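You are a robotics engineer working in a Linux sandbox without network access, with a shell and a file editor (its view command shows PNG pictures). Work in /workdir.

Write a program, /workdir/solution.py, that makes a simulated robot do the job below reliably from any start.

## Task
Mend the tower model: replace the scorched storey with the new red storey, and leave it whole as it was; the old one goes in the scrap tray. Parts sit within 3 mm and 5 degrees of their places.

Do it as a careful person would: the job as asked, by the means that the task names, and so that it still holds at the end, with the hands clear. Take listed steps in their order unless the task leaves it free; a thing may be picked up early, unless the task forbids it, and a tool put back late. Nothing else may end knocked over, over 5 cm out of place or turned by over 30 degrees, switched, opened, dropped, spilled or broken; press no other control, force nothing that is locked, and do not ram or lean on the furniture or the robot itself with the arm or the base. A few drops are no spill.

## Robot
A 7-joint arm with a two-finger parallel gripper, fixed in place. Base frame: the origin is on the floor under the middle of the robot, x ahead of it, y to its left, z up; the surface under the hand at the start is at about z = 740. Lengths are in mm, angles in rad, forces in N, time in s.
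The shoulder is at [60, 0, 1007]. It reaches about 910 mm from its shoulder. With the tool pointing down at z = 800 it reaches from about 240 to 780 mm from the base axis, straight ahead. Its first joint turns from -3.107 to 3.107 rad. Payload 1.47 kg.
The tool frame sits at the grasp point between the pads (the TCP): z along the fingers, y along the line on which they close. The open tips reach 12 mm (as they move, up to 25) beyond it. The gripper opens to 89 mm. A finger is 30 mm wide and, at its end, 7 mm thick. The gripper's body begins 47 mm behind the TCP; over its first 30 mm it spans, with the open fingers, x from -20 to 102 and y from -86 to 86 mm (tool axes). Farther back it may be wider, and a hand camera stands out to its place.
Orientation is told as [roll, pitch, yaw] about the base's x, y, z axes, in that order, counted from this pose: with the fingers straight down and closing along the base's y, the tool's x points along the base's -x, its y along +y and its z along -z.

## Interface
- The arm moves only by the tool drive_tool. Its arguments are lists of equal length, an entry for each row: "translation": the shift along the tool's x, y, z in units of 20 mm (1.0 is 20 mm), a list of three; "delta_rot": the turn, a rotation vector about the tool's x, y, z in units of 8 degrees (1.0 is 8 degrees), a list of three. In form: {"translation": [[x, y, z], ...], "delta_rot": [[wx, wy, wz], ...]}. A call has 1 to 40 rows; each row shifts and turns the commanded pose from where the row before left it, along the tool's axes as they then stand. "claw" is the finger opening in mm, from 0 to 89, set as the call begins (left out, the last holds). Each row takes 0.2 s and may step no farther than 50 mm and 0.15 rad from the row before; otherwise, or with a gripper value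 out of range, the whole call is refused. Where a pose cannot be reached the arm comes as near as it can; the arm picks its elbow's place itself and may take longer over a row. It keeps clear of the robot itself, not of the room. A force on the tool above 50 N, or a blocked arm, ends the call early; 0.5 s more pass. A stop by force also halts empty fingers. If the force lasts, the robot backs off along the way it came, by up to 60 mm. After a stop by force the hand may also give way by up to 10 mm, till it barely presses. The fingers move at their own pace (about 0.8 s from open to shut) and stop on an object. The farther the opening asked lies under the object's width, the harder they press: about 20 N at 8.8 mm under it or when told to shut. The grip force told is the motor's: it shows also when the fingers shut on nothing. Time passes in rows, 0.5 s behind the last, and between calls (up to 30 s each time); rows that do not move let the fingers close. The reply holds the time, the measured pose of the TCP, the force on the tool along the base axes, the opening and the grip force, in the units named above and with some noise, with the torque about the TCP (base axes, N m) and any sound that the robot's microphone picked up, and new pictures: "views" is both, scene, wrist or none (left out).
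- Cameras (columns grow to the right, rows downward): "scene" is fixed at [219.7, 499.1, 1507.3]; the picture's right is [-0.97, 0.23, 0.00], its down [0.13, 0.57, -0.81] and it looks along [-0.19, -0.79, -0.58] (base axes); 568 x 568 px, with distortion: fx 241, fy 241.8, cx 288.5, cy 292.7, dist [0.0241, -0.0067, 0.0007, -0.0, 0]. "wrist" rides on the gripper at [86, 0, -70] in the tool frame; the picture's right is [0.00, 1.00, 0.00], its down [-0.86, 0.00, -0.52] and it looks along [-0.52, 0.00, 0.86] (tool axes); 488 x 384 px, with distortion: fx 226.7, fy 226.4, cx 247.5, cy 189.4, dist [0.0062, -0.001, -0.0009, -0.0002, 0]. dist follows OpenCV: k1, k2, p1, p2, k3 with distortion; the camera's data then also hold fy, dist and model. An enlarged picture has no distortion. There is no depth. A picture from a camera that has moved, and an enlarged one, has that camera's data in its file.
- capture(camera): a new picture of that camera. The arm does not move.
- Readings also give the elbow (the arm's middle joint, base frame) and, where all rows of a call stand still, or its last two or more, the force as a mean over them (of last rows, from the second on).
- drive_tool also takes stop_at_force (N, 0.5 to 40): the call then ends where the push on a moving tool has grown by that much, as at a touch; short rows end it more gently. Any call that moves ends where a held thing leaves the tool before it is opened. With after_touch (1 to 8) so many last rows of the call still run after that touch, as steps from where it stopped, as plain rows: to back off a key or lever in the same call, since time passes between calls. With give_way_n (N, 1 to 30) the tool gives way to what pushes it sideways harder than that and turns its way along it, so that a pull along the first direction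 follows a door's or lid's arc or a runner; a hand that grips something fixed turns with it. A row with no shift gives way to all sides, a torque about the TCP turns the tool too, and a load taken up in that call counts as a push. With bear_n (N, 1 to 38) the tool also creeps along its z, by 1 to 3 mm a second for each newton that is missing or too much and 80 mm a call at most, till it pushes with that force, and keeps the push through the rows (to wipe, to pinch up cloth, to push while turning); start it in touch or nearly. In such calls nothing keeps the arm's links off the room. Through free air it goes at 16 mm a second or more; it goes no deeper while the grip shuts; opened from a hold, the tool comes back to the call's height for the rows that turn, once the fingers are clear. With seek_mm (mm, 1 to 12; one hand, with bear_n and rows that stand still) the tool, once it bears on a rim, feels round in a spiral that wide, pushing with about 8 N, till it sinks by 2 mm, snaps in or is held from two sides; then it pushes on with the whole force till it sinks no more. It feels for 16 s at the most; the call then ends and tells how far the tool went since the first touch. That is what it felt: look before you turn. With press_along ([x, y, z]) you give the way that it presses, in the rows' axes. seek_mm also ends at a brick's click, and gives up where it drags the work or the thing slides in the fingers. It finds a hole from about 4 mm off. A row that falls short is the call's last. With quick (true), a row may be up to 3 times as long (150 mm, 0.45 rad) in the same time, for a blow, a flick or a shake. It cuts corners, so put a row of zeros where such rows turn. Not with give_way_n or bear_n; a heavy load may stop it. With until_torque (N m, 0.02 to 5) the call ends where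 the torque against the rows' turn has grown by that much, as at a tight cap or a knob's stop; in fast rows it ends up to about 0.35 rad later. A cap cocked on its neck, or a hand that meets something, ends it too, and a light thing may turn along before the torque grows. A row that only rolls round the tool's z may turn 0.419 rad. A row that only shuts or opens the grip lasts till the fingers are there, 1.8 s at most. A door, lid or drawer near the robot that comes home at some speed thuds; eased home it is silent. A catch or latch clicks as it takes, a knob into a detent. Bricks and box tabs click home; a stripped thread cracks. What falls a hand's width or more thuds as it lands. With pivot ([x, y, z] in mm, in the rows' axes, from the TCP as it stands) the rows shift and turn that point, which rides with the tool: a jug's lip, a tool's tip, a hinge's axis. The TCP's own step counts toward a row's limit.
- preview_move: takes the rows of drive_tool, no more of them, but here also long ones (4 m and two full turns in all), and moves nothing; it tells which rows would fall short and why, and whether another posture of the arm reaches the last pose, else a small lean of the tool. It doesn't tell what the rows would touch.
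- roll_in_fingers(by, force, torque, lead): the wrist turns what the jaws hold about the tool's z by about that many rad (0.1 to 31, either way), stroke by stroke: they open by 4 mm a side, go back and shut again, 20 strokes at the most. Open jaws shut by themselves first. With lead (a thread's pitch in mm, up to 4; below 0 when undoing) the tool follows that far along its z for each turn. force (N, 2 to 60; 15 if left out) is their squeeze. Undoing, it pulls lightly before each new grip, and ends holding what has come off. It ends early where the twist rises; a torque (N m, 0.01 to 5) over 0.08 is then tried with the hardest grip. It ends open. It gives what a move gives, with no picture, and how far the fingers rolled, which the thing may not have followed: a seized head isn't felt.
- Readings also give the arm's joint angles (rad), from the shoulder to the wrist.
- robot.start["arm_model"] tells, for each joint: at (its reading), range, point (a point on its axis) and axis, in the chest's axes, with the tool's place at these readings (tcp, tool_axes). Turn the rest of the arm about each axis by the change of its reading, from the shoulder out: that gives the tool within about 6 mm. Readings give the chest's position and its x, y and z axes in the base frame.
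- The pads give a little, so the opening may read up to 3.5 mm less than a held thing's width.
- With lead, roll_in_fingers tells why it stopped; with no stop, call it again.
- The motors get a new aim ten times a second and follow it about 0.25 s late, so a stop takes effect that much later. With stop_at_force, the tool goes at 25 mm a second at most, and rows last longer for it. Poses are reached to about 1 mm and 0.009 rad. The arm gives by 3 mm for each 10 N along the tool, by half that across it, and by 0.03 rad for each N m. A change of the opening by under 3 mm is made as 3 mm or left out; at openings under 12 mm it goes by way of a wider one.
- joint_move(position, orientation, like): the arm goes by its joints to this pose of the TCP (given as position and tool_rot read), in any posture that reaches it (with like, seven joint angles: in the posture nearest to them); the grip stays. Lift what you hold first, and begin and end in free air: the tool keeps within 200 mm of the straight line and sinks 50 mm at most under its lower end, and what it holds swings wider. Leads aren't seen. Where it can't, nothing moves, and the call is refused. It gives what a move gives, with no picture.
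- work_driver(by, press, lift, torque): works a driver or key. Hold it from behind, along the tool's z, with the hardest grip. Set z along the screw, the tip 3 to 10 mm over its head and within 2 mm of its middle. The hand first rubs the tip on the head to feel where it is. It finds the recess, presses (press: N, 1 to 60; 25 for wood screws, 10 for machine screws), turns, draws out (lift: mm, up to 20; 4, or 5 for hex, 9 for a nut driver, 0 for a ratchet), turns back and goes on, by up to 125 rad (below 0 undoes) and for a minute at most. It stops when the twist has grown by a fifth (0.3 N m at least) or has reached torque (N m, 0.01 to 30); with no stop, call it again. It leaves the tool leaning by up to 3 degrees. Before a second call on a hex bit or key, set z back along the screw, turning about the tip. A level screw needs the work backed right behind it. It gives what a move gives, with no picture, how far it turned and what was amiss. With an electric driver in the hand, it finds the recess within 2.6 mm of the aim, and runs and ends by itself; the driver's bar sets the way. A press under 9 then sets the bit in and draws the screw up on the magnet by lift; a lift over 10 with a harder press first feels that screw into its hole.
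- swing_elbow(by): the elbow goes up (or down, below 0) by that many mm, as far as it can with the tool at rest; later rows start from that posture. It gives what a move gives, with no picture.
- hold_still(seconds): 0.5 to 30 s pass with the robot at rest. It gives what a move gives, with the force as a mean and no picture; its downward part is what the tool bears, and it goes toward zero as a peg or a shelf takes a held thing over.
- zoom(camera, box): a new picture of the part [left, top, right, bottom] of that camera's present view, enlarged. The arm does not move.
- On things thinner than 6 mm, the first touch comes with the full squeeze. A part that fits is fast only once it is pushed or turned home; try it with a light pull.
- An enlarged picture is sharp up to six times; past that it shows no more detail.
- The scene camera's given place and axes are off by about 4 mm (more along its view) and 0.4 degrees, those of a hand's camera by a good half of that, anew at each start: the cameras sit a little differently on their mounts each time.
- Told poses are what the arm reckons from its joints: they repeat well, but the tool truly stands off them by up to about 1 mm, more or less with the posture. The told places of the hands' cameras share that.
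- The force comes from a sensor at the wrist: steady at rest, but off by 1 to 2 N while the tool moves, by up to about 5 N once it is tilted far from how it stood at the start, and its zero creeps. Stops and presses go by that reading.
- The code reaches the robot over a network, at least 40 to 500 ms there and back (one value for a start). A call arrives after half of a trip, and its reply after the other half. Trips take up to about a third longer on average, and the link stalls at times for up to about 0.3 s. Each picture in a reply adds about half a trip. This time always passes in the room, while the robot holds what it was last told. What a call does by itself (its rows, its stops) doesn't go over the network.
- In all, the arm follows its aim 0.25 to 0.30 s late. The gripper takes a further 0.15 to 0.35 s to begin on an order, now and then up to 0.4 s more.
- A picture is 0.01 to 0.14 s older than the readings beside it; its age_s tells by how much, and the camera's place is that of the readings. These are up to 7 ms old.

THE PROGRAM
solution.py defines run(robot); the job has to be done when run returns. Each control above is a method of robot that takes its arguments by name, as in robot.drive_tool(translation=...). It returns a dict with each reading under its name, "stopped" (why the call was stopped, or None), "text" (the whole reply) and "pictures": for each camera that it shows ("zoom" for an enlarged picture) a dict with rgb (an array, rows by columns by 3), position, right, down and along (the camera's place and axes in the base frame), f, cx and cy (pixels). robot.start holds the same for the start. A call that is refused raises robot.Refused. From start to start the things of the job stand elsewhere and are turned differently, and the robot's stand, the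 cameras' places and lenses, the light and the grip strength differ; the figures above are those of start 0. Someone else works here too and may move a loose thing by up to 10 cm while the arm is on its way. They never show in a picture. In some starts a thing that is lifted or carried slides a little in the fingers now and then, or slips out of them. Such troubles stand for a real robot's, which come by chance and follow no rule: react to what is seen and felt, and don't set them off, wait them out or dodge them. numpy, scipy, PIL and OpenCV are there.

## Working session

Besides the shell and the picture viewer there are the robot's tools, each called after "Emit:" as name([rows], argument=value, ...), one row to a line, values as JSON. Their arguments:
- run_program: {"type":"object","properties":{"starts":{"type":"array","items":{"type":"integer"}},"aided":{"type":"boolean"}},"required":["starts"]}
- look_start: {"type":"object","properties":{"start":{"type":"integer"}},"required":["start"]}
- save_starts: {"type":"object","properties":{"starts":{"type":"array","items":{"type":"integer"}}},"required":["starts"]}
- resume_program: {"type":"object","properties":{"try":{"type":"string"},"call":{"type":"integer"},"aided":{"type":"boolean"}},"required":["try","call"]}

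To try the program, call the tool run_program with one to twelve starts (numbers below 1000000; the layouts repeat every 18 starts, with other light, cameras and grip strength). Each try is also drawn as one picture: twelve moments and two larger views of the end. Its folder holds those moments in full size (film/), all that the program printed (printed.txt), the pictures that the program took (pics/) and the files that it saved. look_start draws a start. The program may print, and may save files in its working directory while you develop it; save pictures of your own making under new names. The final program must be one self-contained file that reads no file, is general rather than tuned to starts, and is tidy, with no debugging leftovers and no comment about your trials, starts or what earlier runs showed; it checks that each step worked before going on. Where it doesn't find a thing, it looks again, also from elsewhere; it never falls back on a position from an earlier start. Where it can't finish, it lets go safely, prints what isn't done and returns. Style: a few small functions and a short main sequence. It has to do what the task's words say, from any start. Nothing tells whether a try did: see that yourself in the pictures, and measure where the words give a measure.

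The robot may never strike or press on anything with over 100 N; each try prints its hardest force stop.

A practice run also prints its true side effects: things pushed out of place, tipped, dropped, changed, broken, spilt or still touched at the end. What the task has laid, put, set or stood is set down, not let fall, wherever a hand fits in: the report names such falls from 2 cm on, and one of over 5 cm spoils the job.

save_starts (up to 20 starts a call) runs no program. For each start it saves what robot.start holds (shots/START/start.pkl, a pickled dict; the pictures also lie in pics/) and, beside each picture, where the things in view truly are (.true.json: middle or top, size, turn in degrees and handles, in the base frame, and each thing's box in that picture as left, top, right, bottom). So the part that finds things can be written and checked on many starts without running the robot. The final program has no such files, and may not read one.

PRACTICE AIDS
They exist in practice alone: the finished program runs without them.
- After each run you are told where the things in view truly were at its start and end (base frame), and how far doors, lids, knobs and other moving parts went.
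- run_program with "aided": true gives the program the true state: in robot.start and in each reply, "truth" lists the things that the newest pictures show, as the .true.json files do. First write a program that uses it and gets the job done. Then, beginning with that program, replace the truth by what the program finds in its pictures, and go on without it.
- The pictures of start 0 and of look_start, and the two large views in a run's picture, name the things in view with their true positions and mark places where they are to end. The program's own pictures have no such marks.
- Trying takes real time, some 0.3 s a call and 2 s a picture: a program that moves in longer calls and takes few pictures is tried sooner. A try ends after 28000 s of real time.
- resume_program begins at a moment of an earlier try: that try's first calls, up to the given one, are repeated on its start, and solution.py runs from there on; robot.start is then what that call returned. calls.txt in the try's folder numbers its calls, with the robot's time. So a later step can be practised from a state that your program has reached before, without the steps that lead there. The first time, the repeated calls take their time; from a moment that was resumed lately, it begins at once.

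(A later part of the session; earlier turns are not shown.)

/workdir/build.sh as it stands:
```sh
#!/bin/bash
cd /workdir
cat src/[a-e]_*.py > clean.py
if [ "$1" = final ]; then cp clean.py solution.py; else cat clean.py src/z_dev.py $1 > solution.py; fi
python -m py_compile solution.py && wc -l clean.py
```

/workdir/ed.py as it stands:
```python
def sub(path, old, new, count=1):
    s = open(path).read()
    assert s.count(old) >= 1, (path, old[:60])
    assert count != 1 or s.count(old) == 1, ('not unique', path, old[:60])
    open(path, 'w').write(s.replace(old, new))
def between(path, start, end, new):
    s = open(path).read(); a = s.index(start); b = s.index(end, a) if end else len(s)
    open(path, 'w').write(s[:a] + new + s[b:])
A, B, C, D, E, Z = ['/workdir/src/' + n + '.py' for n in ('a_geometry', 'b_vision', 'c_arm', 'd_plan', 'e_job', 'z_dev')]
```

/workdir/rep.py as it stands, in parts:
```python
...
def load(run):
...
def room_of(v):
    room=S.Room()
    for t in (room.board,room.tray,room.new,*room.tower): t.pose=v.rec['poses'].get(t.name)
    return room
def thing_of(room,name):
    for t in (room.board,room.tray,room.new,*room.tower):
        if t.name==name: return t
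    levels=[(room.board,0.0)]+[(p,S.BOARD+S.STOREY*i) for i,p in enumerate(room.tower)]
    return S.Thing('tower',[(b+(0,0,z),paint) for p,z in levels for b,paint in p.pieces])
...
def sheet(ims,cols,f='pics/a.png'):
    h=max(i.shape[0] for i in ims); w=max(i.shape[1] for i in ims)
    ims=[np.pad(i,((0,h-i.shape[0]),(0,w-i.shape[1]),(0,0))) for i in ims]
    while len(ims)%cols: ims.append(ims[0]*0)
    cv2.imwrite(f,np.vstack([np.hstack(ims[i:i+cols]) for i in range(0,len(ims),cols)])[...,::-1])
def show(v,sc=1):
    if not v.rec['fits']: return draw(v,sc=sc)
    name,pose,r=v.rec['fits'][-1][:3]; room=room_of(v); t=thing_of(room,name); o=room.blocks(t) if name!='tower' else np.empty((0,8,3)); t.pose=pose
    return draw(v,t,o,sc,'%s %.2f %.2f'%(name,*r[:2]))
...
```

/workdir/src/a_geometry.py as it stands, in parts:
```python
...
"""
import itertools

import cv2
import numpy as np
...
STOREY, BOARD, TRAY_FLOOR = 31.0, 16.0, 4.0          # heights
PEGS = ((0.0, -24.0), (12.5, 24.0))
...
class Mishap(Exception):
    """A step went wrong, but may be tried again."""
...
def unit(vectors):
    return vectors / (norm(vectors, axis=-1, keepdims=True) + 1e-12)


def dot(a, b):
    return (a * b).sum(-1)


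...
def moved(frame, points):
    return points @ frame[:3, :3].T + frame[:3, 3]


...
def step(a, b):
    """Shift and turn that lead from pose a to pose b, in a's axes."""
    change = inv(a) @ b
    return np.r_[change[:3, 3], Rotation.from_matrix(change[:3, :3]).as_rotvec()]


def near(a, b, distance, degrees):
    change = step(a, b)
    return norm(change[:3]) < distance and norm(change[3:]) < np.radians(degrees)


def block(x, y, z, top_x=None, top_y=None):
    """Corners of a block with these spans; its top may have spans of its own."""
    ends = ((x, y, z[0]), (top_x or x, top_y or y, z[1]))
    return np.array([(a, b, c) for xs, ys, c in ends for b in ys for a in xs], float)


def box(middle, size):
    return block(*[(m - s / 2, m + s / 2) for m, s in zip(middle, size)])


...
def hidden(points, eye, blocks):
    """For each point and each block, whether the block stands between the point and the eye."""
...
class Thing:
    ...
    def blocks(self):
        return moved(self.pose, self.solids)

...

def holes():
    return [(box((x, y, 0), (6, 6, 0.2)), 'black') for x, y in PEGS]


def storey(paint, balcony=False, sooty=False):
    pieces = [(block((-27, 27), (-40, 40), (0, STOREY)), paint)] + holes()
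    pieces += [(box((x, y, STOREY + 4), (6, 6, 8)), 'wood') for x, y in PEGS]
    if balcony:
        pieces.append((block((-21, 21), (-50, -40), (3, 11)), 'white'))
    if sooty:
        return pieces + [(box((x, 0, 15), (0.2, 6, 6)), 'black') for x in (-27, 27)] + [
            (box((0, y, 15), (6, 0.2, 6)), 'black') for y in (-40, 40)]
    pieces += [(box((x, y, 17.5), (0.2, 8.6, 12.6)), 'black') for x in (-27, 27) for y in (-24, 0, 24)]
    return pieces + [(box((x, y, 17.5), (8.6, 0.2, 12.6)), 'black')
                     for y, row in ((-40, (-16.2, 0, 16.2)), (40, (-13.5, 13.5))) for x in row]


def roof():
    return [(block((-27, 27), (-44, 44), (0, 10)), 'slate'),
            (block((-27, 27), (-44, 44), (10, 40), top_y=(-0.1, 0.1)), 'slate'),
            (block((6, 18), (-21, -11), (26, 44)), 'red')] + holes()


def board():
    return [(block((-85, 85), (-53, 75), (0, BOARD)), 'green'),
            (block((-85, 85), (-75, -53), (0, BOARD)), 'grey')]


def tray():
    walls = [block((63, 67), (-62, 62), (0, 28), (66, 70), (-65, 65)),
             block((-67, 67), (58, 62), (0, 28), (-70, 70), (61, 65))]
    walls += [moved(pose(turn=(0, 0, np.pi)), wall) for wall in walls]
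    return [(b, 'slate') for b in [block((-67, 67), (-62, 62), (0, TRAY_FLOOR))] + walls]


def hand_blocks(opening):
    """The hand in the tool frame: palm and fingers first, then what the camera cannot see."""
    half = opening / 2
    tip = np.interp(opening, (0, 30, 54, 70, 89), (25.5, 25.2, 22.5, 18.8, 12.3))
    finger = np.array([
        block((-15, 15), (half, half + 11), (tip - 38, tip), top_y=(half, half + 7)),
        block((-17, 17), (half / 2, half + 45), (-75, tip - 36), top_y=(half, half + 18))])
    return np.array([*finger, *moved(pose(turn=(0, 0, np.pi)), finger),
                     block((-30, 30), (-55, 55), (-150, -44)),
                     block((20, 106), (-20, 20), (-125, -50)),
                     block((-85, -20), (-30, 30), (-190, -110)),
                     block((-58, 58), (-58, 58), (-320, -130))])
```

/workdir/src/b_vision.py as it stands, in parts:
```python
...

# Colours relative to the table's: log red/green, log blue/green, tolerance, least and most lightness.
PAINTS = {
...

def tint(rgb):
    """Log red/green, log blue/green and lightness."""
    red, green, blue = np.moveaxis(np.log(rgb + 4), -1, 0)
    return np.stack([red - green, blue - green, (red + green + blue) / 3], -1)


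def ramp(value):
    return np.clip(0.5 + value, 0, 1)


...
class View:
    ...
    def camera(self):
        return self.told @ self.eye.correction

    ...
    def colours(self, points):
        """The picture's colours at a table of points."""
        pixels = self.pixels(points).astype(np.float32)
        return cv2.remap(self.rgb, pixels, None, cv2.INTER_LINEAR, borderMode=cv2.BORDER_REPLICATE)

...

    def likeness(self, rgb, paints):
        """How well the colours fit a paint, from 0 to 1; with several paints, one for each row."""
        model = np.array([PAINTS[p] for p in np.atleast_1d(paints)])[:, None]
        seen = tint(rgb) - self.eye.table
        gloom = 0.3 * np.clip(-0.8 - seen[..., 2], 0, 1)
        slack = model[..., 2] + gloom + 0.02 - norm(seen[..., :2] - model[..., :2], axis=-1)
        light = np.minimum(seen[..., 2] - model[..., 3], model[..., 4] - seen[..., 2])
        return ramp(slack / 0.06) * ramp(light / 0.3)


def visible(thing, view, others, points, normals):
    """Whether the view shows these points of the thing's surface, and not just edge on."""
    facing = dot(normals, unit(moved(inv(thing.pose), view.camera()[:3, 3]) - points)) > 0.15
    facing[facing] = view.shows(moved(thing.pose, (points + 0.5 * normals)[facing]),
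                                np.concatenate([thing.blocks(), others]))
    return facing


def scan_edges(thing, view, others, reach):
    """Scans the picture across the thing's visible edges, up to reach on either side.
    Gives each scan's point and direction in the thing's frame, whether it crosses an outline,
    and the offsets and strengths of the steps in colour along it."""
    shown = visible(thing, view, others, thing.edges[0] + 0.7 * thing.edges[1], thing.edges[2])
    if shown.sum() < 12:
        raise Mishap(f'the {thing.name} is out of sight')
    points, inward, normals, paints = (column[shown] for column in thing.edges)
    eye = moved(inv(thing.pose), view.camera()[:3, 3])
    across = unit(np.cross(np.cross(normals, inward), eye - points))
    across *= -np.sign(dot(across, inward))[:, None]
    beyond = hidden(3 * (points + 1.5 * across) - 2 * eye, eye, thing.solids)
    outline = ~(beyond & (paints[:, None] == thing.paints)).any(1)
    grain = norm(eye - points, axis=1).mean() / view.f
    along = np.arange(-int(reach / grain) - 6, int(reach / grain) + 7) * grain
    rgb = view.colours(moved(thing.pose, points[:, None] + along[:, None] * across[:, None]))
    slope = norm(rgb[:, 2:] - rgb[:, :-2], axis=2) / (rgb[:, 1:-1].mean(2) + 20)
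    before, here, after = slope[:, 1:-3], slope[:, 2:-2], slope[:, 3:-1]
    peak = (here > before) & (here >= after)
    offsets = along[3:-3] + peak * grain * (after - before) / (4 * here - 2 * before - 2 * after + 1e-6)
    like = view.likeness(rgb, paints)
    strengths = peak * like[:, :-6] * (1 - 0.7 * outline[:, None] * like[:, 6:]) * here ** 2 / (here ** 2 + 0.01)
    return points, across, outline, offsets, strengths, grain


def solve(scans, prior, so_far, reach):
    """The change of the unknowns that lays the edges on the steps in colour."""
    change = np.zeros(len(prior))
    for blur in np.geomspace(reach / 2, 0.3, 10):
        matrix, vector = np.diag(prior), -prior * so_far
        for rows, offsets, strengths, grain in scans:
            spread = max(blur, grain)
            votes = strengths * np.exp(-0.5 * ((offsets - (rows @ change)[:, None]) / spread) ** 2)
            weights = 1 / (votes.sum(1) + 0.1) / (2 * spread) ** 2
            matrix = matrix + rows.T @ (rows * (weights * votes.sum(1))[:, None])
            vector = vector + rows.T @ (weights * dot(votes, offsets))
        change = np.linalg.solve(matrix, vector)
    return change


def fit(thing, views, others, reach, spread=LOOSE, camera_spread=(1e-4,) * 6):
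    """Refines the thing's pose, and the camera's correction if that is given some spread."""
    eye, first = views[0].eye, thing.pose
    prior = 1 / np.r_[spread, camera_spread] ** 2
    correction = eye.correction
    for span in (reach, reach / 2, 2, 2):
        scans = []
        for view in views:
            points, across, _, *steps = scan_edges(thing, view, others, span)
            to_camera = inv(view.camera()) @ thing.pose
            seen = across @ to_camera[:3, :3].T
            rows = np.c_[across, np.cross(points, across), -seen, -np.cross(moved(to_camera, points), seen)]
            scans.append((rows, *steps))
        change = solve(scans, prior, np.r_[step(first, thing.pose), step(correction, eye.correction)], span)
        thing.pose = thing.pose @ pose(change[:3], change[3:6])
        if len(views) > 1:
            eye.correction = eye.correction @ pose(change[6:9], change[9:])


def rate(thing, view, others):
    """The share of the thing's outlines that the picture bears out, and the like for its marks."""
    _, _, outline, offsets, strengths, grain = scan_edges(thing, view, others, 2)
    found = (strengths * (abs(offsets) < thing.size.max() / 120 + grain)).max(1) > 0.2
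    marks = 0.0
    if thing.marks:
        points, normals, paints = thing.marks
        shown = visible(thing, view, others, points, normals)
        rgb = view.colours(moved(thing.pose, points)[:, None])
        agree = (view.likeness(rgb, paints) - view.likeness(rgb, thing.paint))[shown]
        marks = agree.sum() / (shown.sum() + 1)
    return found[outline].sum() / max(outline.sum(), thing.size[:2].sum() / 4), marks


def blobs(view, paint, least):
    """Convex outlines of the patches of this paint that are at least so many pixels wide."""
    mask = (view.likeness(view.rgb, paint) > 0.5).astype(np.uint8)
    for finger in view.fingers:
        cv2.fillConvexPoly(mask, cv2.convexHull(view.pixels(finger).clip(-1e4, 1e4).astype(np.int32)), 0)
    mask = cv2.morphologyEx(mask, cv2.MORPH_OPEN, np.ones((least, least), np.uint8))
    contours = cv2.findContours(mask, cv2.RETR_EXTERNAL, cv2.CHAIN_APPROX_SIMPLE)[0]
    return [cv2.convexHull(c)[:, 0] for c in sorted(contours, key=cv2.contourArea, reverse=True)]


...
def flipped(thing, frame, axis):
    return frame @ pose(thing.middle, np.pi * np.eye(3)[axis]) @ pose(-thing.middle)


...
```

View /workdir/pics/a.png

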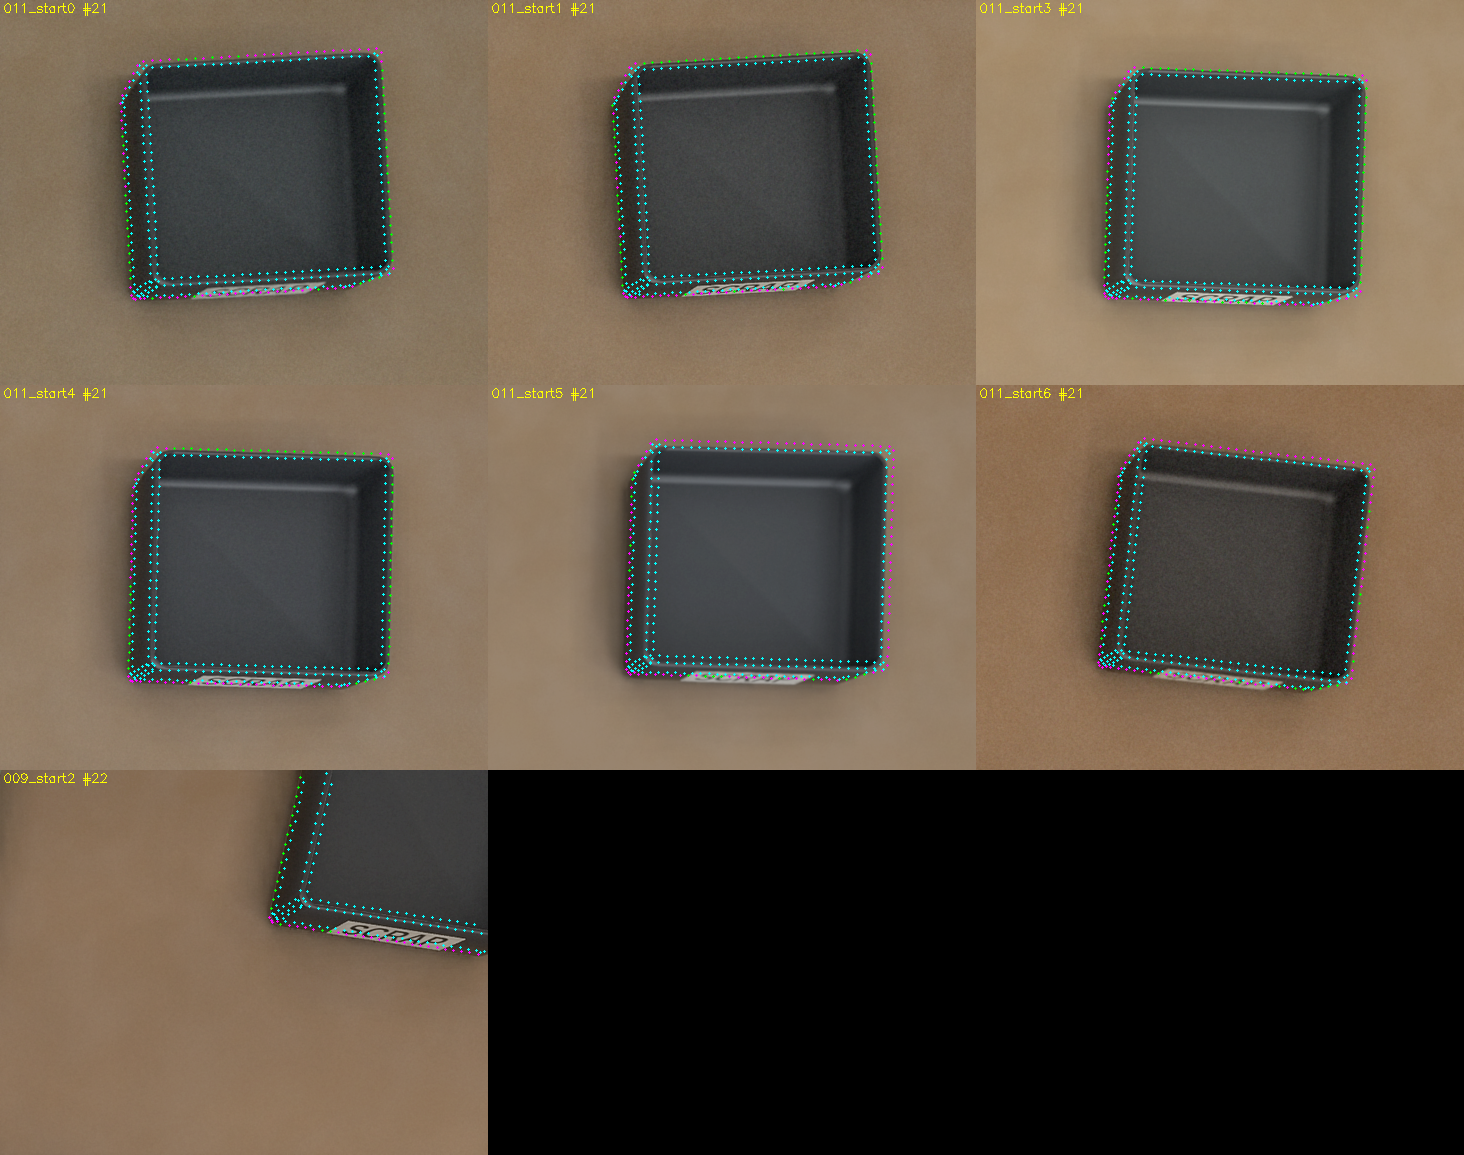

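```bash
cd /workdir && grep -n "best_fit scorched" runs/011_start0/log.txt | cut -c1-170 | head -24;  cat > /tmp/s.py <<'EOF'
import sys; sys.path.insert(0,'/workdir')
from rep import *
ims=[]
for run in ['runs/011_start0','runs/011_start1']:
    V=[v for v in load(run) if v.rec['fits'] and v.rec['fits'][-1][0]=='scorched storey']
    for v in V[:12:2]: ims.append(show(v))
sheet(ims,4)
EOF
python /tmp/s.py
```

```text
163: 179.7 #153 best_fit scorched storey n=1 1.00 0.48 [532.8 -464.3 786.7] yaw -134.9 tilt 0.4 ERR [-0.2 -1.1 -0.3] 0.1 truetilt 0 (0.0s)
165: 181.3 #155 best_fit scorched storey n=1 1.00 0.46 [533.1 -463.7 786.9] yaw -134.8 tilt 1.0 ERR [-0.1 -0.9 -0.1] 0.2 truetilt 0 (0.0s)
172: 188.9 #162 best_fit scorched storey n=1 1.00 0.47 [533.0 -464.1 786.6] yaw -134.9 tilt 0.2 ERR [0.0 -1.0 -0.4] 0.1 truetilt 0 (0.0s)
180: 199.1 #170 best_fit scorched storey n=1 1.00 0.68 [336.2 -743.5 759.5] yaw -135.8 tilt 1.2 ERR [-0.4 -0.8 -0.6] 0.2 truetilt 1 (0.0s)
183: 201.4 #173 best_fit scorched storey n=1 1.00 0.62 [339.5 -742.5 751.9] yaw -134.9 tilt 0.1 ERR [-0.5 -0.5 -0.1] 0.1 truetilt 1 (0.0s)
187: 205.8 #177 best_fit scorched storey n=1 1.00 0.50 [338.3 -741.9 752.4] yaw -134.9 tilt 0.3 ERR [-0.7 -1.0 -0.6] 0.1 truetilt 0 (0.0s)
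191: 210.3 #181 best_fit scorched storey n=1 1.00 0.64 [338.4 -742.2 752.8] yaw -134.9 tilt 0.5 ERR [-0.6 -0.3 -0.2] 0.1 truetilt 0 (0.0s)
198: 219.2 #189 best_fit scorched storey n=24 1.00 0.58 [338.0 -743.3 744.2] yaw -134.7 tilt 0.3 ERR [-0.1 -0.3 0.2] 0.3 truetilt 0 (0.2s)
199: 219.2 #189 best_fit scorched storey n=4 1.00 0.58 [337.9 -743.4 744.1] yaw -134.7 tilt 0.1 ERR [-0.1 -0.4 0.1] 0.3 truetilt 0 (0.0s)
203: 223.2 #193 best_fit scorched storey n=24 0.89 0.58 [337.4 -742.5 744.3] yaw -134.8 tilt 0.3 ERR [-0.7 0.4 0.3] 0.2 truetilt 0 (0.2s)
204: 223.2 #193 best_fit scorched storey n=4 0.89 0.57 [337.4 -742.4 744.6] yaw -134.7 tilt 0.4 ERR [-0.7 0.5 0.6] 0.3 truetilt 0 (0.0s)
205: 223.2 #194 best_fit scorched storey n=22 0.74 -0.50 [564.0 -298.3 789.8] yaw 64.7 tilt 68.2 ERR [238.3 431.5 33.6] -160.3 truetilt 0 (0.1s)
206: 223.2 #194 best_fit scorched storey n=4 0.72 -0.50 [564.5 -298.5 789.1] yaw 65.1 tilt 68.0 ERR [239.0 431.4 32.9] -159.9 truetilt 0 (0.0s)
210: 226.9 #198 best_fit scorched storey n=24 0.91 0.72 [336.4 -743.1 743.1] yaw -134.9 tilt 0.4 ERR [-1.5 -0.0 -0.9] 0.1 truetilt 0 (0.2s)
211: 226.9 #198 best_fit scorched storey n=4 0.89 0.71 [336.5 -742.7 743.6] yaw -134.9 tilt 0.4 ERR [-1.5 0.4 -0.4] 0.1 truetilt 0 (0.0s)
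212: 226.9 #199 best_fit scorched storey n=24 1.00 0.16 [607.7 -264.9 769.3] yaw 153.4 tilt 179.4 ERR [269.8 478.2 -13.7] -71.6 truetilt 0 (0.2s)
213: 226.9 #199 best_fit scorched storey n=4 1.00 0.59 [607.9 -264.7 738.3] yaw -26.6 tilt 0.5 ERR [269.7 478.2 -5.7] 108.4 truetilt 0 (0.0s)
217: 230.5 #203 best_fit scorched storey n=24 0.76 0.83 [337.9 -754.1 734.6] yaw -133.3 tilt 13.8 ERR [0.1 -6.5 -10.0] 1.7 truetilt 0 (0.2s)
218: 230.5 #203 best_fit scorched storey n=4 0.79 0.65 [337.2 -742.5 743.9] yaw -134.9 tilt 0.1 ERR [-0.8 0.6 -0.1] 0.1 truetilt 0 (0.0s)
219: 230.5 #204 best_fit scorched storey n=22 1.00 -0.14 [608.3 -264.6 770.6] yaw 153.3 tilt 179.6 ERR [270.4 478.4 -12.4] -71.7 truetilt 0 (0.1s)
220: 230.5 #204 best_fit scorched storey n=4 1.00 0.19 [608.8 -264.2 739.2] yaw -26.7 tilt 0.4 ERR [270.7 478.7 -4.8] 108.3 truetilt 0 (0.0s)
224: 235.0 #208 best_fit scorched storey n=22 0.81 0.00 [606.4 -264.9 766.7] yaw 153.5 tilt 162.5 ERR [272.2 473.7 -15.4] -71.5 truetilt 0 (0.2s)
225: 235.0 #208 best_fit scorched storey n=4 0.78 0.54 [612.3 -272.1 737.0] yaw -26.6 tilt 17.4 ERR [270.6 475.4 -7.9] 108.4 truetilt 0 (0.0s)
229: 238.2 #212 best_fit scorched storey n=22 0.96 0.00 [607.8 -266.0 769.0] yaw 153.7 tilt 179.4 ERR [269.9 477.1 -14.0] -71.3 truetilt 0 (0.1s)
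```

View /workdir/pics/a.png

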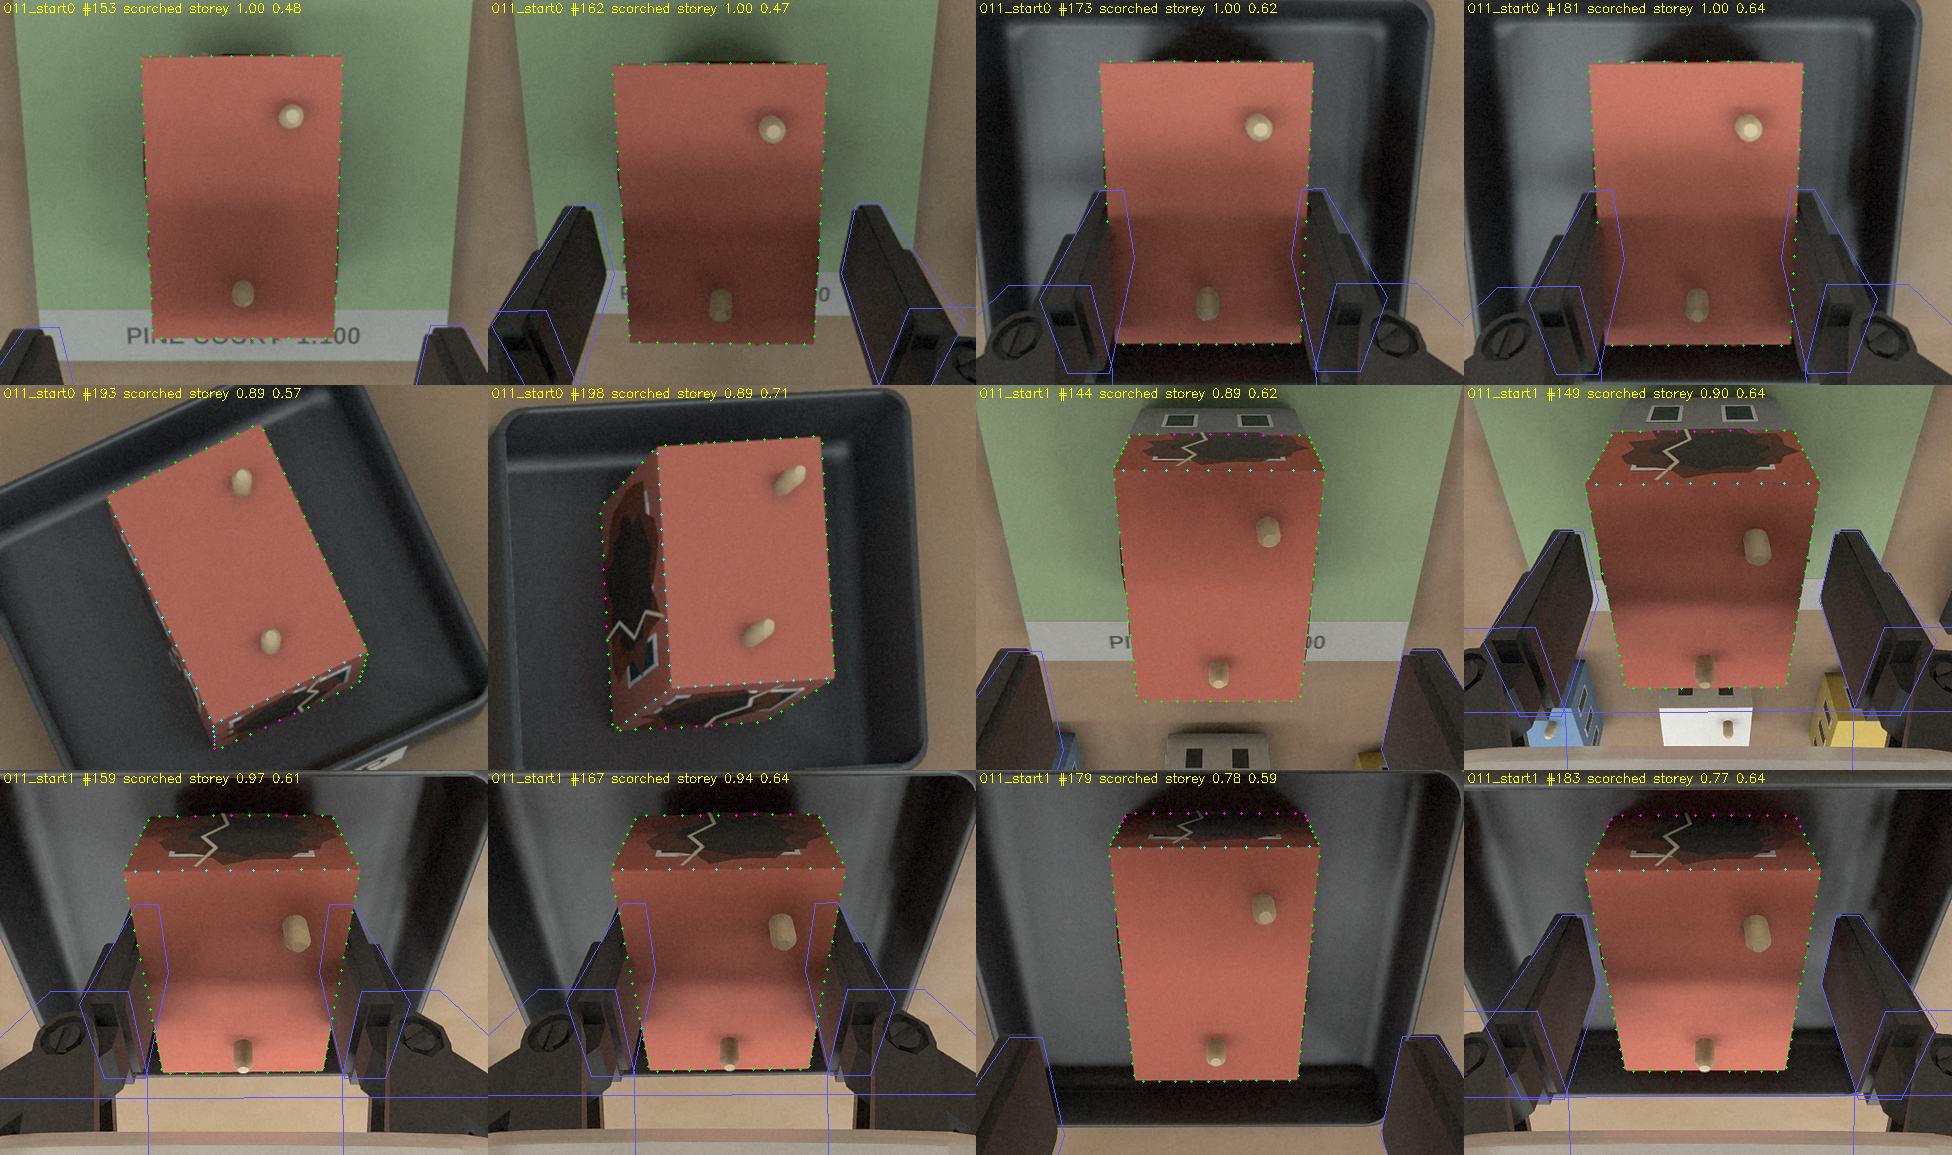

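```bash
cd /workdir && cp -r src src_v1 && cat > /tmp/e1.py <<'EOF'
import sys; sys.path.insert(0,'/workdir')
from ed import *
between(A,'def holes():','def board():','''def holes():
    return [(box((x, y, 0), (6, 6, 0.2)), 'hole') for x, y in PEGS]


def patches(paint, height, on_sides, on_front, on_back):
    """Upright patches on a storey's walls, given by their places along each wall."""
    return ([(box((x, y, 17), (0.2, 8.4, height)), paint) for x in (-27, 27) for y in on_sides]
            + [(box((x, y, 17), (8.4, 0.2, height)), paint) for y, row in ((-40, on_front), (40, on_back)) for x in row])


def storey(paint, balcony=False, sooty=False):
    pieces = [(block((-27, 27), (-40, 40), (0, STOREY)), paint)] + holes()
    pieces += [(box((x, y, STOREY + 4), (6, 6, 8)), 'wood') for x, y in PEGS]
    if balcony:
        pieces.append((block((-21, 21), (-50, -40), (3, 11)), 'white'))
    if sooty:
        return pieces + patches('soot', 4, (-9, 9, 12), (-8, 8), (-3, 0, 3))
    return pieces + patches('glass', 12.2, (-24, 0, 24), (-16.2, 0, 16.2), (-12.15, 12.15))


def roof():
    return [(block((-27, 27), (-44, 44), (0, 10)), 'slate'),
            (block((-27, 27), (-44, 44), (10, 40), top_y=(-0.1, 0.1)), 'slate'),
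            (block((6, 18), (-22, -12), (26, 44)), 'red')] + holes()


''')
between(A,'def tray():','def hand_blocks','''def tray():
    walls = [block((62, 66), (-61, 61), (0, 28), (65, 69), (-64, 64)),
             block((-66, 66), (57, 61), (0, 28), (-69, 69), (60, 64))]
    walls += [moved(pose(turn=(0, 0, np.pi)), wall) for wall in walls]
    return [(b, 'slate') for b in [block((-66, 66), (-61, 61), (0, TRAY_FLOOR))] + walls]


''')
sub(A,"block((-30, 30), (-55, 55), (-150, -44)),","block((-24, 24), (-55, 55), (-150, -47)),")
between(B,'# Colours relative','def tint',"""# Colours of upper faces relative to the table's: log red/green, log blue/green, their tolerance,
# and the least and most lightness. Side faces also catch the light that the table throws back.
PAINTS = {
    'red': (0.50, 0.06, 0.22, -1.8, 0.7),
    'blue': (-0.50, 0.53, 0.19, -1.8, 0.8),
    'yellow': (-0.05, -0.50, 0.24, -1.6, 0.8),
    'cream': (-0.18, 0.13, 0.09, -1.1, 1.1),
    'white': (-0.21, 0.25, 0.09, -0.9, 1.3),
    'grey': (-0.26, 0.31, 0.15, -1.3, 0.6),
    'slate': (-0.23, 0.30, 0.15, -4.0, -0.1),
    'green': (-0.38, -0.05, 0.19, -1.4, 0.6),
    'wood': (0.0, 0.03, 0.12, -1.2, 1.0),
    'glass': (-0.22, 0.22, 0.40, -4.0, -0.55),
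    'hole': (-0.15, 0.20, 0.50, -4.0, -0.65),
    'soot': (-0.05, 0.22, 0.25, -4.0, -0.65),
}
TABLE_GLOW = np.array([0.06, -0.10])
LOOSE = (10, 10, 10, 0.2, 0.2, 0.2)                  # spreads of a pose: three shifts, three turns
UPRIGHT = (20, 20, 0.05, 0.001, 0.001, 0.2)


""")
between(B,'    def likeness','def visible','''    def likeness(self, rgb, paints, rise=0.6):
        """How well colours fit a paint, from 0 to 1, on a face whose normal has this rise.
        Paints and rises may also be given one for each row of colours."""
        model = np.array([PAINTS[p] for p in np.atleast_1d(paints)])[:, None]
        seen = tint(rgb) - self.eye.table
        hue = model[..., :2] + TABLE_GLOW * (1 - np.reshape(rise, (-1, 1, 1)))
        gloom = 0.3 * np.clip(-0.8 - seen[..., 2], 0, 1)
        slack = model[..., 2] + gloom - norm(seen[..., :2] - hue, axis=-1)
        light = np.minimum(seen[..., 2] - model[..., 3], model[..., 4] - seen[..., 2])
        return ramp(slack / 0.06) * ramp(light / 0.3)


''')
between(B,'def scan_edges','def solve','''Scan = namedtuple('Scan', 'points across outline offsets steps inside outside grain')
Rating = namedtuple('Rating', 'score convincing')


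def scan_edges(thing, view, others, reach):
    """Scans the picture across the thing's visible edges, up to reach on either side. Gives each
    scan's point and direction in the thing's frame, whether it crosses an outline, the offsets and
    strengths of the steps in colour along it, and how well the paint fits before and behind them."""
    shown = visible(thing, view, others, thing.edges[0] + 0.7 * thing.edges[1], thing.edges[2])
    if shown.sum() < 12:
        raise Mishap(f'the {thing.name} is out of sight')
    points, inward, normals, paints = (column[shown] for column in thing.edges)
    eye = moved(inv(thing.pose), view.camera()[:3, 3])
    across = unit(np.cross(np.cross(normals, inward), eye - points))
    across *= -np.sign(dot(across, inward))[:, None]
    beyond = hidden(3 * (points + 1.5 * across) - 2 * eye, eye, thing.solids)
    outline = ~(beyond & (paints[:, None] == thing.paints)).any(1)
    grain = norm(eye - points, axis=1).mean() / view.f
    along = np.arange(-int(reach / grain) - 6, int(reach / grain) + 7) * grain
    rgb = view.colours(moved(thing.pose, points[:, None] + along[:, None] * across[:, None]))
    slope = norm(rgb[:, 2:] - rgb[:, :-2], axis=2) / (rgb[:, 1:-1].mean(2) + 20)
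    before, here, after = slope[:, 1:-3], slope[:, 2:-2], slope[:, 3:-1]
    peak = (here > before) & (here >= after)
    offsets = along[3:-3] + peak * grain * (after - before) / (4 * here - 2 * before - 2 * after + 1e-6)
    like = view.likeness(rgb, paints, normals @ thing.pose[2, :3])
    return Scan(points, across, outline, offsets, peak * here ** 2 / (here ** 2 + 0.01), like[:, :-6], like[:, 6:], grain)


''')
sub(B,'''            points, across, _, *steps = scan_edges(thing, view, others, span)
            to_camera = inv(view.camera()) @ thing.pose
            seen = across @ to_camera[:3, :3].T
            rows = np.c_[across, np.cross(points, across), -seen, -np.cross(moved(to_camera, points), seen)]
            scans.append((rows, *steps))
''','''            scan, to_camera = scan_edges(thing, view, others, span), inv(view.camera()) @ thing.pose
            seen = scan.across @ to_camera[:3, :3].T
            rows = np.c_[scan.across, np.cross(scan.points, scan.across),
                         -seen, -np.cross(moved(to_camera, scan.points), seen)]
            strengths = scan.steps * (0.1 + 0.9 * scan.inside) * (1 - 0.7 * scan.outline[:, None] * scan.outside)
            scans.append((rows, scan.offsets, strengths, scan.grain))
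''')
between(B,'def rate(','def blobs','''def rate_marks(thing, view, others):
    """For each kind of mark in sight, how much likelier its colour is there than the body's."""
    if not thing.marks:
        return {}
    shown = visible(thing, view, others, *thing.marks[:2])
    points, normals, paints = thing.marks
    rgb, rise = view.colours(moved(thing.pose, points)[:, None]), normals @ thing.pose[2, :3]
    agree = (view.likeness(rgb, paints, rise) - view.likeness(rgb, thing.paint, rise))[:, 0]
    return {kind: agree[shown & (paints == kind)].sum() / ((shown & (paints == kind)).sum() + 1) for kind in set(paints[shown])}


def rate(thing, view, others):
    """How well the picture bears out the thing's outlines, paint and marks."""
    scan = scan_edges(thing, view, others, 2)
    close = abs(scan.offsets) < thing.size.max() / 120 + scan.grain
    found = (scan.steps * close).max(1)[scan.outline] > 0.15
    edges = found.sum() / max(len(found), thing.size[:2].sum() / 4)
    paint = scan.inside[:, :scan.inside.shape[1] // 2 + 1].max(1).mean()
    return edges, paint, rate_marks(thing, view, others)


''')
sub(A,'import itertools\n','import itertools\nfrom collections import namedtuple\n')
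EOF
python /tmp/e1.py && ./build.sh && cat > ev.py <<'EOF'
from rep import *
from collections import defaultdict
from numpy.linalg import inv,norm
NAMES={'roof':'model roof'}
def true_pose(v,t):
    T=v.rec['truth'].get(NAMES.get(t.name,t.name))
    if not T or T.get('tilt',9)>3: return None
    lo,hi=t.solids.reshape(-1,3).min(0),t.solids.reshape(-1,3).max(0)
    return S.pose(np.array(T['centre'])+(0,0,.5*('storey' in t.name)),(0,0,np.radians(T['yaw'])))@S.pose(-(lo+hi)/2)
if __name__=='__main__':
    runs=sum([glob.glob(f'runs/{a}_start*') for a in sys.argv[1:]],[]); R=[]
    for run in runs:
        seen=defaultdict(int)
        for v in load(run):
            if not v.rec['fits']: continue
            name,pose,r,guesses,reach,spread=v.rec['fits'][0]
            if name in('tower','scrap tray') or pose is None: continue
            room=room_of(v); t=thing_of(room,name); tp=true_pose(v,t)
            if tp is None or norm(S.moved(pose,t.middle)-S.moved(tp,t.middle))>8: continue
            seen[name]+=1
            if seen[name]>16: continue
            o=room.blocks(t); out=[]
            try:
                t.pose=guesses[0] if len(guesses)==1 and S.near(guesses[0],tp,15,10) else tp; S.fit(t,[v],o,10); base=t.pose; out.append(S.rate(t,v,o)); err=S.step(tp,base)
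                for ax in range(3):
                    t.pose=S.flipped(t,base,ax); S.fit(t,[v],o,4); out.append(S.rate(t,v,o))
            except S.Mishap: continue
            R.append((run,v.n,name,err,out))
    pickle.dump(R,open('/tmp/R.pkl','wb'))
    np.set_printoptions(precision=2,suppress=True,linewidth=200)
    for name in sorted({r[2] for r in R}):
        Q=[r for r in R if r[2]==name]; E=np.array([r[3] for r in Q])*[1,1,1,57.3,57.3,57.3]
        print(name,len(Q),'err mean',E.mean(0),'sd',E.std(0))
        for k in range(4):
            kinds=defaultdict(list)
            for r in Q:
                for a,b in r[4][k][2].items(): kinds[str(a)].append(b)
            print('   ','true xflip yflip zflip'.split()[k],'edges',np.percentile([r[4][k][0] for r in Q],[0,10,50,100]),'paint',np.percentile([r[4][k][1] for r in Q],[0,50]),*[f'{a}{np.percentile(b,[0,50,100])}' for a,b in sorted(kinds.items())])
EOF
time python ev.py 009 011
```

```text
971 clean.py
blue storey 37 err mean [-0.32 -0.6   0.01 -0.02  0.02 -0.05] sd [0.82 0.62 0.71 0.22 0.28 0.25]
    true edges [0.97 1.   1.   1.  ] paint [0.82 1.  ] glass[0.   0.67 0.67] white[0.5 0.5 0.5] wood[0.25 0.37 0.51]
    xflip edges [0.74 0.76 0.88 1.  ] paint [0.68 0.73] glass[0. 0. 0.] hole[-0.67 -0.65 -0.33] white[-0.67 -0.33  0.  ]
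    yflip edges [0.82 0.86 0.89 0.97] paint [0.89 0.94] glass[0.39 0.67 0.67] hole[-0.33 -0.3   0.33] white[0.  0.  0.5]
    zflip edges [0.64 0.72 0.82 0.99] paint [0.63 0.69] glass[-0.09  0.25  0.46] white[-0.33  0.    0.12] wood[-0.86 -0.8  -0.6 ]
cream storey 37 err mean [-0.34 -0.44  0.25 -0.05 -0.04 -0.07] sd [0.93 0.57 0.61 0.22 0.25 0.3 ]
    true edges [0.98 0.99 1.   1.  ] paint [0.99 1.  ] glass[0.47 0.67 0.75] white[0.47 0.47 0.47] wood[0.45 0.66 0.76]
    xflip edges [0.76 0.79 0.87 0.96] paint [0.64 0.71] glass[0.75 0.75 0.75] hole[-0.67 -0.67 -0.57] white[-0.47 -0.23  0.  ]
    yflip edges [0.81 0.85 0.89 0.95] paint [0.86 0.91] glass[0.47 0.67 0.75] hole[-0.33 -0.32  0.  ] white[-0.5  0.   0. ]
    zflip edges [0.62 0.72 0.81 0.97] paint [0.59 0.64] glass[-0.2   0.06  0.75] white[-0.31  0.    0.33] wood[-0.6  -0.52 -0.35]
grey storey 1 err mean [-0.88 -1.15  0.75  0.14  0.07 -0.11] sd [0. 0. 0. 0. 0. 0.]
    true edges [0.99 0.99 0.99 0.99] paint [0.92 0.92] glass[0.53 0.53 0.53] wood[0.16 0.16 0.16]
    xflip edges [0.95 0.95 0.95 0.95] paint [0.91 0.91] glass[-0.14 -0.14 -0.14] hole[-0.67 -0.67 -0.67]
    yflip edges [0.99 0.99 0.99 0.99] paint [0.93 0.93] glass[0.51 0.51 0.51] hole[-0.33 -0.33 -0.33]
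    zflip edges [0.94 0.94 0.94 0.94] paint [0.9 0.9] glass[-0.13 -0.13 -0.13] wood[-0.86 -0.86 -0.86]
red storey 14 err mean [-0.52 -0.33 -0.3  -0.1   0.02  0.04] sd [1.31 0.55 0.95 0.29 0.25 0.26]
    true edges [1. 1. 1. 1.] paint [0.86 1.  ] glass[0.67 0.71 0.86] wood[0.56 0.75 0.84]
    xflip edges [0.82 0.85 0.91 1.  ] paint [0.79 0.92] glass[-0.14  0.31  0.75] hole[-0.67 -0.67 -0.67]
    yflip edges [0.96 0.98 1.   1.  ] paint [0.84 0.98] glass[0.67 0.71 0.86] hole[-0.33 -0.33  0.  ]
    zflip edges [0.79 0.85 0.88 1.  ] paint [0.8  0.91] glass[-0.2   0.29  0.75] wood[-0.86 -0.8  -0.8 ]
roof 48 err mean [-0.51 -0.21 -0.43 -0.01  0.09  0.01] sd [0.89 0.94 0.78 0.51 0.54 0.39]
    true edges [0.95 0.98 1.   1.  ] paint [0.97 0.98] red[0.04 0.33 0.67]
    xflip edges [0.31 0.37 0.48 0.9 ] paint [0.51 0.57] hole[-0.15  0.    0.21]
    yflip edges [0.3  0.37 0.48 0.9 ] paint [0.51 0.57] hole[-0.25  0.    0.  ]
    zflip edges [0.73 0.79 0.9  1.  ] paint [0.8  0.82] red[-0.67 -0.67 -0.48]
scorched storey 69 err mean [-0.18 -0.85 -0.11 -0.12 -0.02 -0.01] sd [0.92 0.94 0.55 0.34 0.26 0.21]
    true edges [0.96 0.98 1.   1.  ] paint [0.78 0.94] soot[0.33 0.75 0.83] wood[0.26 0.69 0.86]
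    xflip edges [0.95 0.98 1.   1.  ] paint [0.78 0.94] hole[-0.67 -0.67 -0.67] soot[0.62 0.67 0.86]
    yflip edges [0.95 0.98 1.   1.  ] paint [0.78 0.94] hole[-0.33 -0.29  0.  ] soot[0.67 0.75 0.83]
    zflip edges [0.95 0.98 1.   1.  ] paint [0.78 0.94] soot[0.33 0.33 0.85] wood[-0.86 -0.8  -0.75]
white storey 69 err mean [-0.36  0.23  0.16  0.03 -0.01 -0.09] sd [0.56 0.84 0.57 0.25 0.19 0.29]
    true edges [0.96 1.   1.   1.  ] paint [0.94 1.  ] glass[0.29 0.67 0.67] wood[0.43 0.67 0.78]
    xflip edges [0.81 0.83 0.88 1.  ] paint [0.85 0.89] glass[-0.75  0.17  0.51] hole[-0.67 -0.67 -0.62]
    yflip edges [0.94 0.96 1.   1.  ] paint [0.93 1.  ] glass[0.18 0.67 0.67] hole[-0.33 -0.33 -0.01]
    zflip edges [0.79 0.83 0.87 1.  ] paint [0.86 0.89] glass[-0.75  0.16  0.51] wood[-0.6  -0.5  -0.33]
yellow storey 36 err mean [-0.39 -0.53  0.05 -0.02 -0.01 -0.11] sd [0.7  0.8  0.64 0.2  0.26 0.27]
    true edges [0.99 1.   1.   1.  ] paint [1. 1.] glass[0.67 0.67 0.67] wood[0.32 0.48 0.6 ]
    xflip edges [0.84 0.85 0.9  0.99] paint [0.85 0.88] glass[-0.    0.25  0.25] hole[-0.67 -0.67 -0.67]
    yflip edges [0.96 0.97 1.   1.  ] paint [0.97 0.99] glass[0.58 0.67 0.67] hole[-0.67 -0.67 -0.55]
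    zflip edges [0.82 0.83 0.89 1.  ] paint [0.86 0.89] glass[0.04 0.25 0.49] wood[-0.8 -0.8 -0.6]
real	2m10.685s
user	2m10.188s
sys	0m0.378s
```

```bash
cd /workdir && grep -n "raised" runs/011_start5/log.txt | head -5; n=$(grep -n "best_fit.* n=1 0\.[0-4]" runs/011_start5/log.txt | head -1 | cut -d: -f1); sed -n "$((n-8)),$((n+22))p" runs/011_start5/log.txt | cut -c1-190; cat runs/011_start5/printed.txt | head
```

```text
566: 836.0 #521 bring raised Stuck('the scorched storey could not be put in its place')
Stopped: the scorched storey could not be put in its place. Not done: put the scorched storey in the tray; set on the red storey; set on the cream storey; set on the yellow storey; set on the blue storey; set on the white storey; set on the roof.
t=841 calls=524 cpu=214sed: invalid option -- '8'
Usage: sed [OPTION]... {script-only-if-no-other-script} [input-file]...

  -n, --quiet, --silent
                 suppress automatic printing of pattern space
      --debug
                 annotate program execution
  -e script, --expression=script
                 add the script to the commands to be executed
  -f script-file, --file=script-file
                 add the contents of script-file to the commands to be executed
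  --follow-symlinks
                 follow symlinks when processing in place
  -i[SUFFIX], --in-place[=SUFFIX]
                 edit files in place (makes backup if SUFFIX supplied)
  -l N, --line-length=N
                 specify the desired line-wrap length for the 'l' command
  --posix
                 disable all GNU extensions.
  -E, -r, --regexp-extended
                 use extended regular expressions in the script
                 (for portability use POSIX -E).
  -s, --separate
                 consider files as separate rather than as a single,
                 continuous long stream.
      --sandbox
                 operate in sandbox mode (disable e/r/w commands).
  -u, --unbuffered
                 load minimal amounts of data from the input files and flush
                 the output buffers more often
  -z, --null-data
                 separate lines by NUL characters
      --help     display this help and exit
      --version  output version information and exit

If no -e, --expression, -f, or --file option is given, then the first
non-option argument is taken as the sed script to interpret.  All
remaining arguments are names of input files; if no input files are
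specified, then the standard input is read.

GNU sed home page: <https://www.gnu.org/software/sed/>.
General help using GNU software: <https://www.gnu.org/gethelp/>.
```

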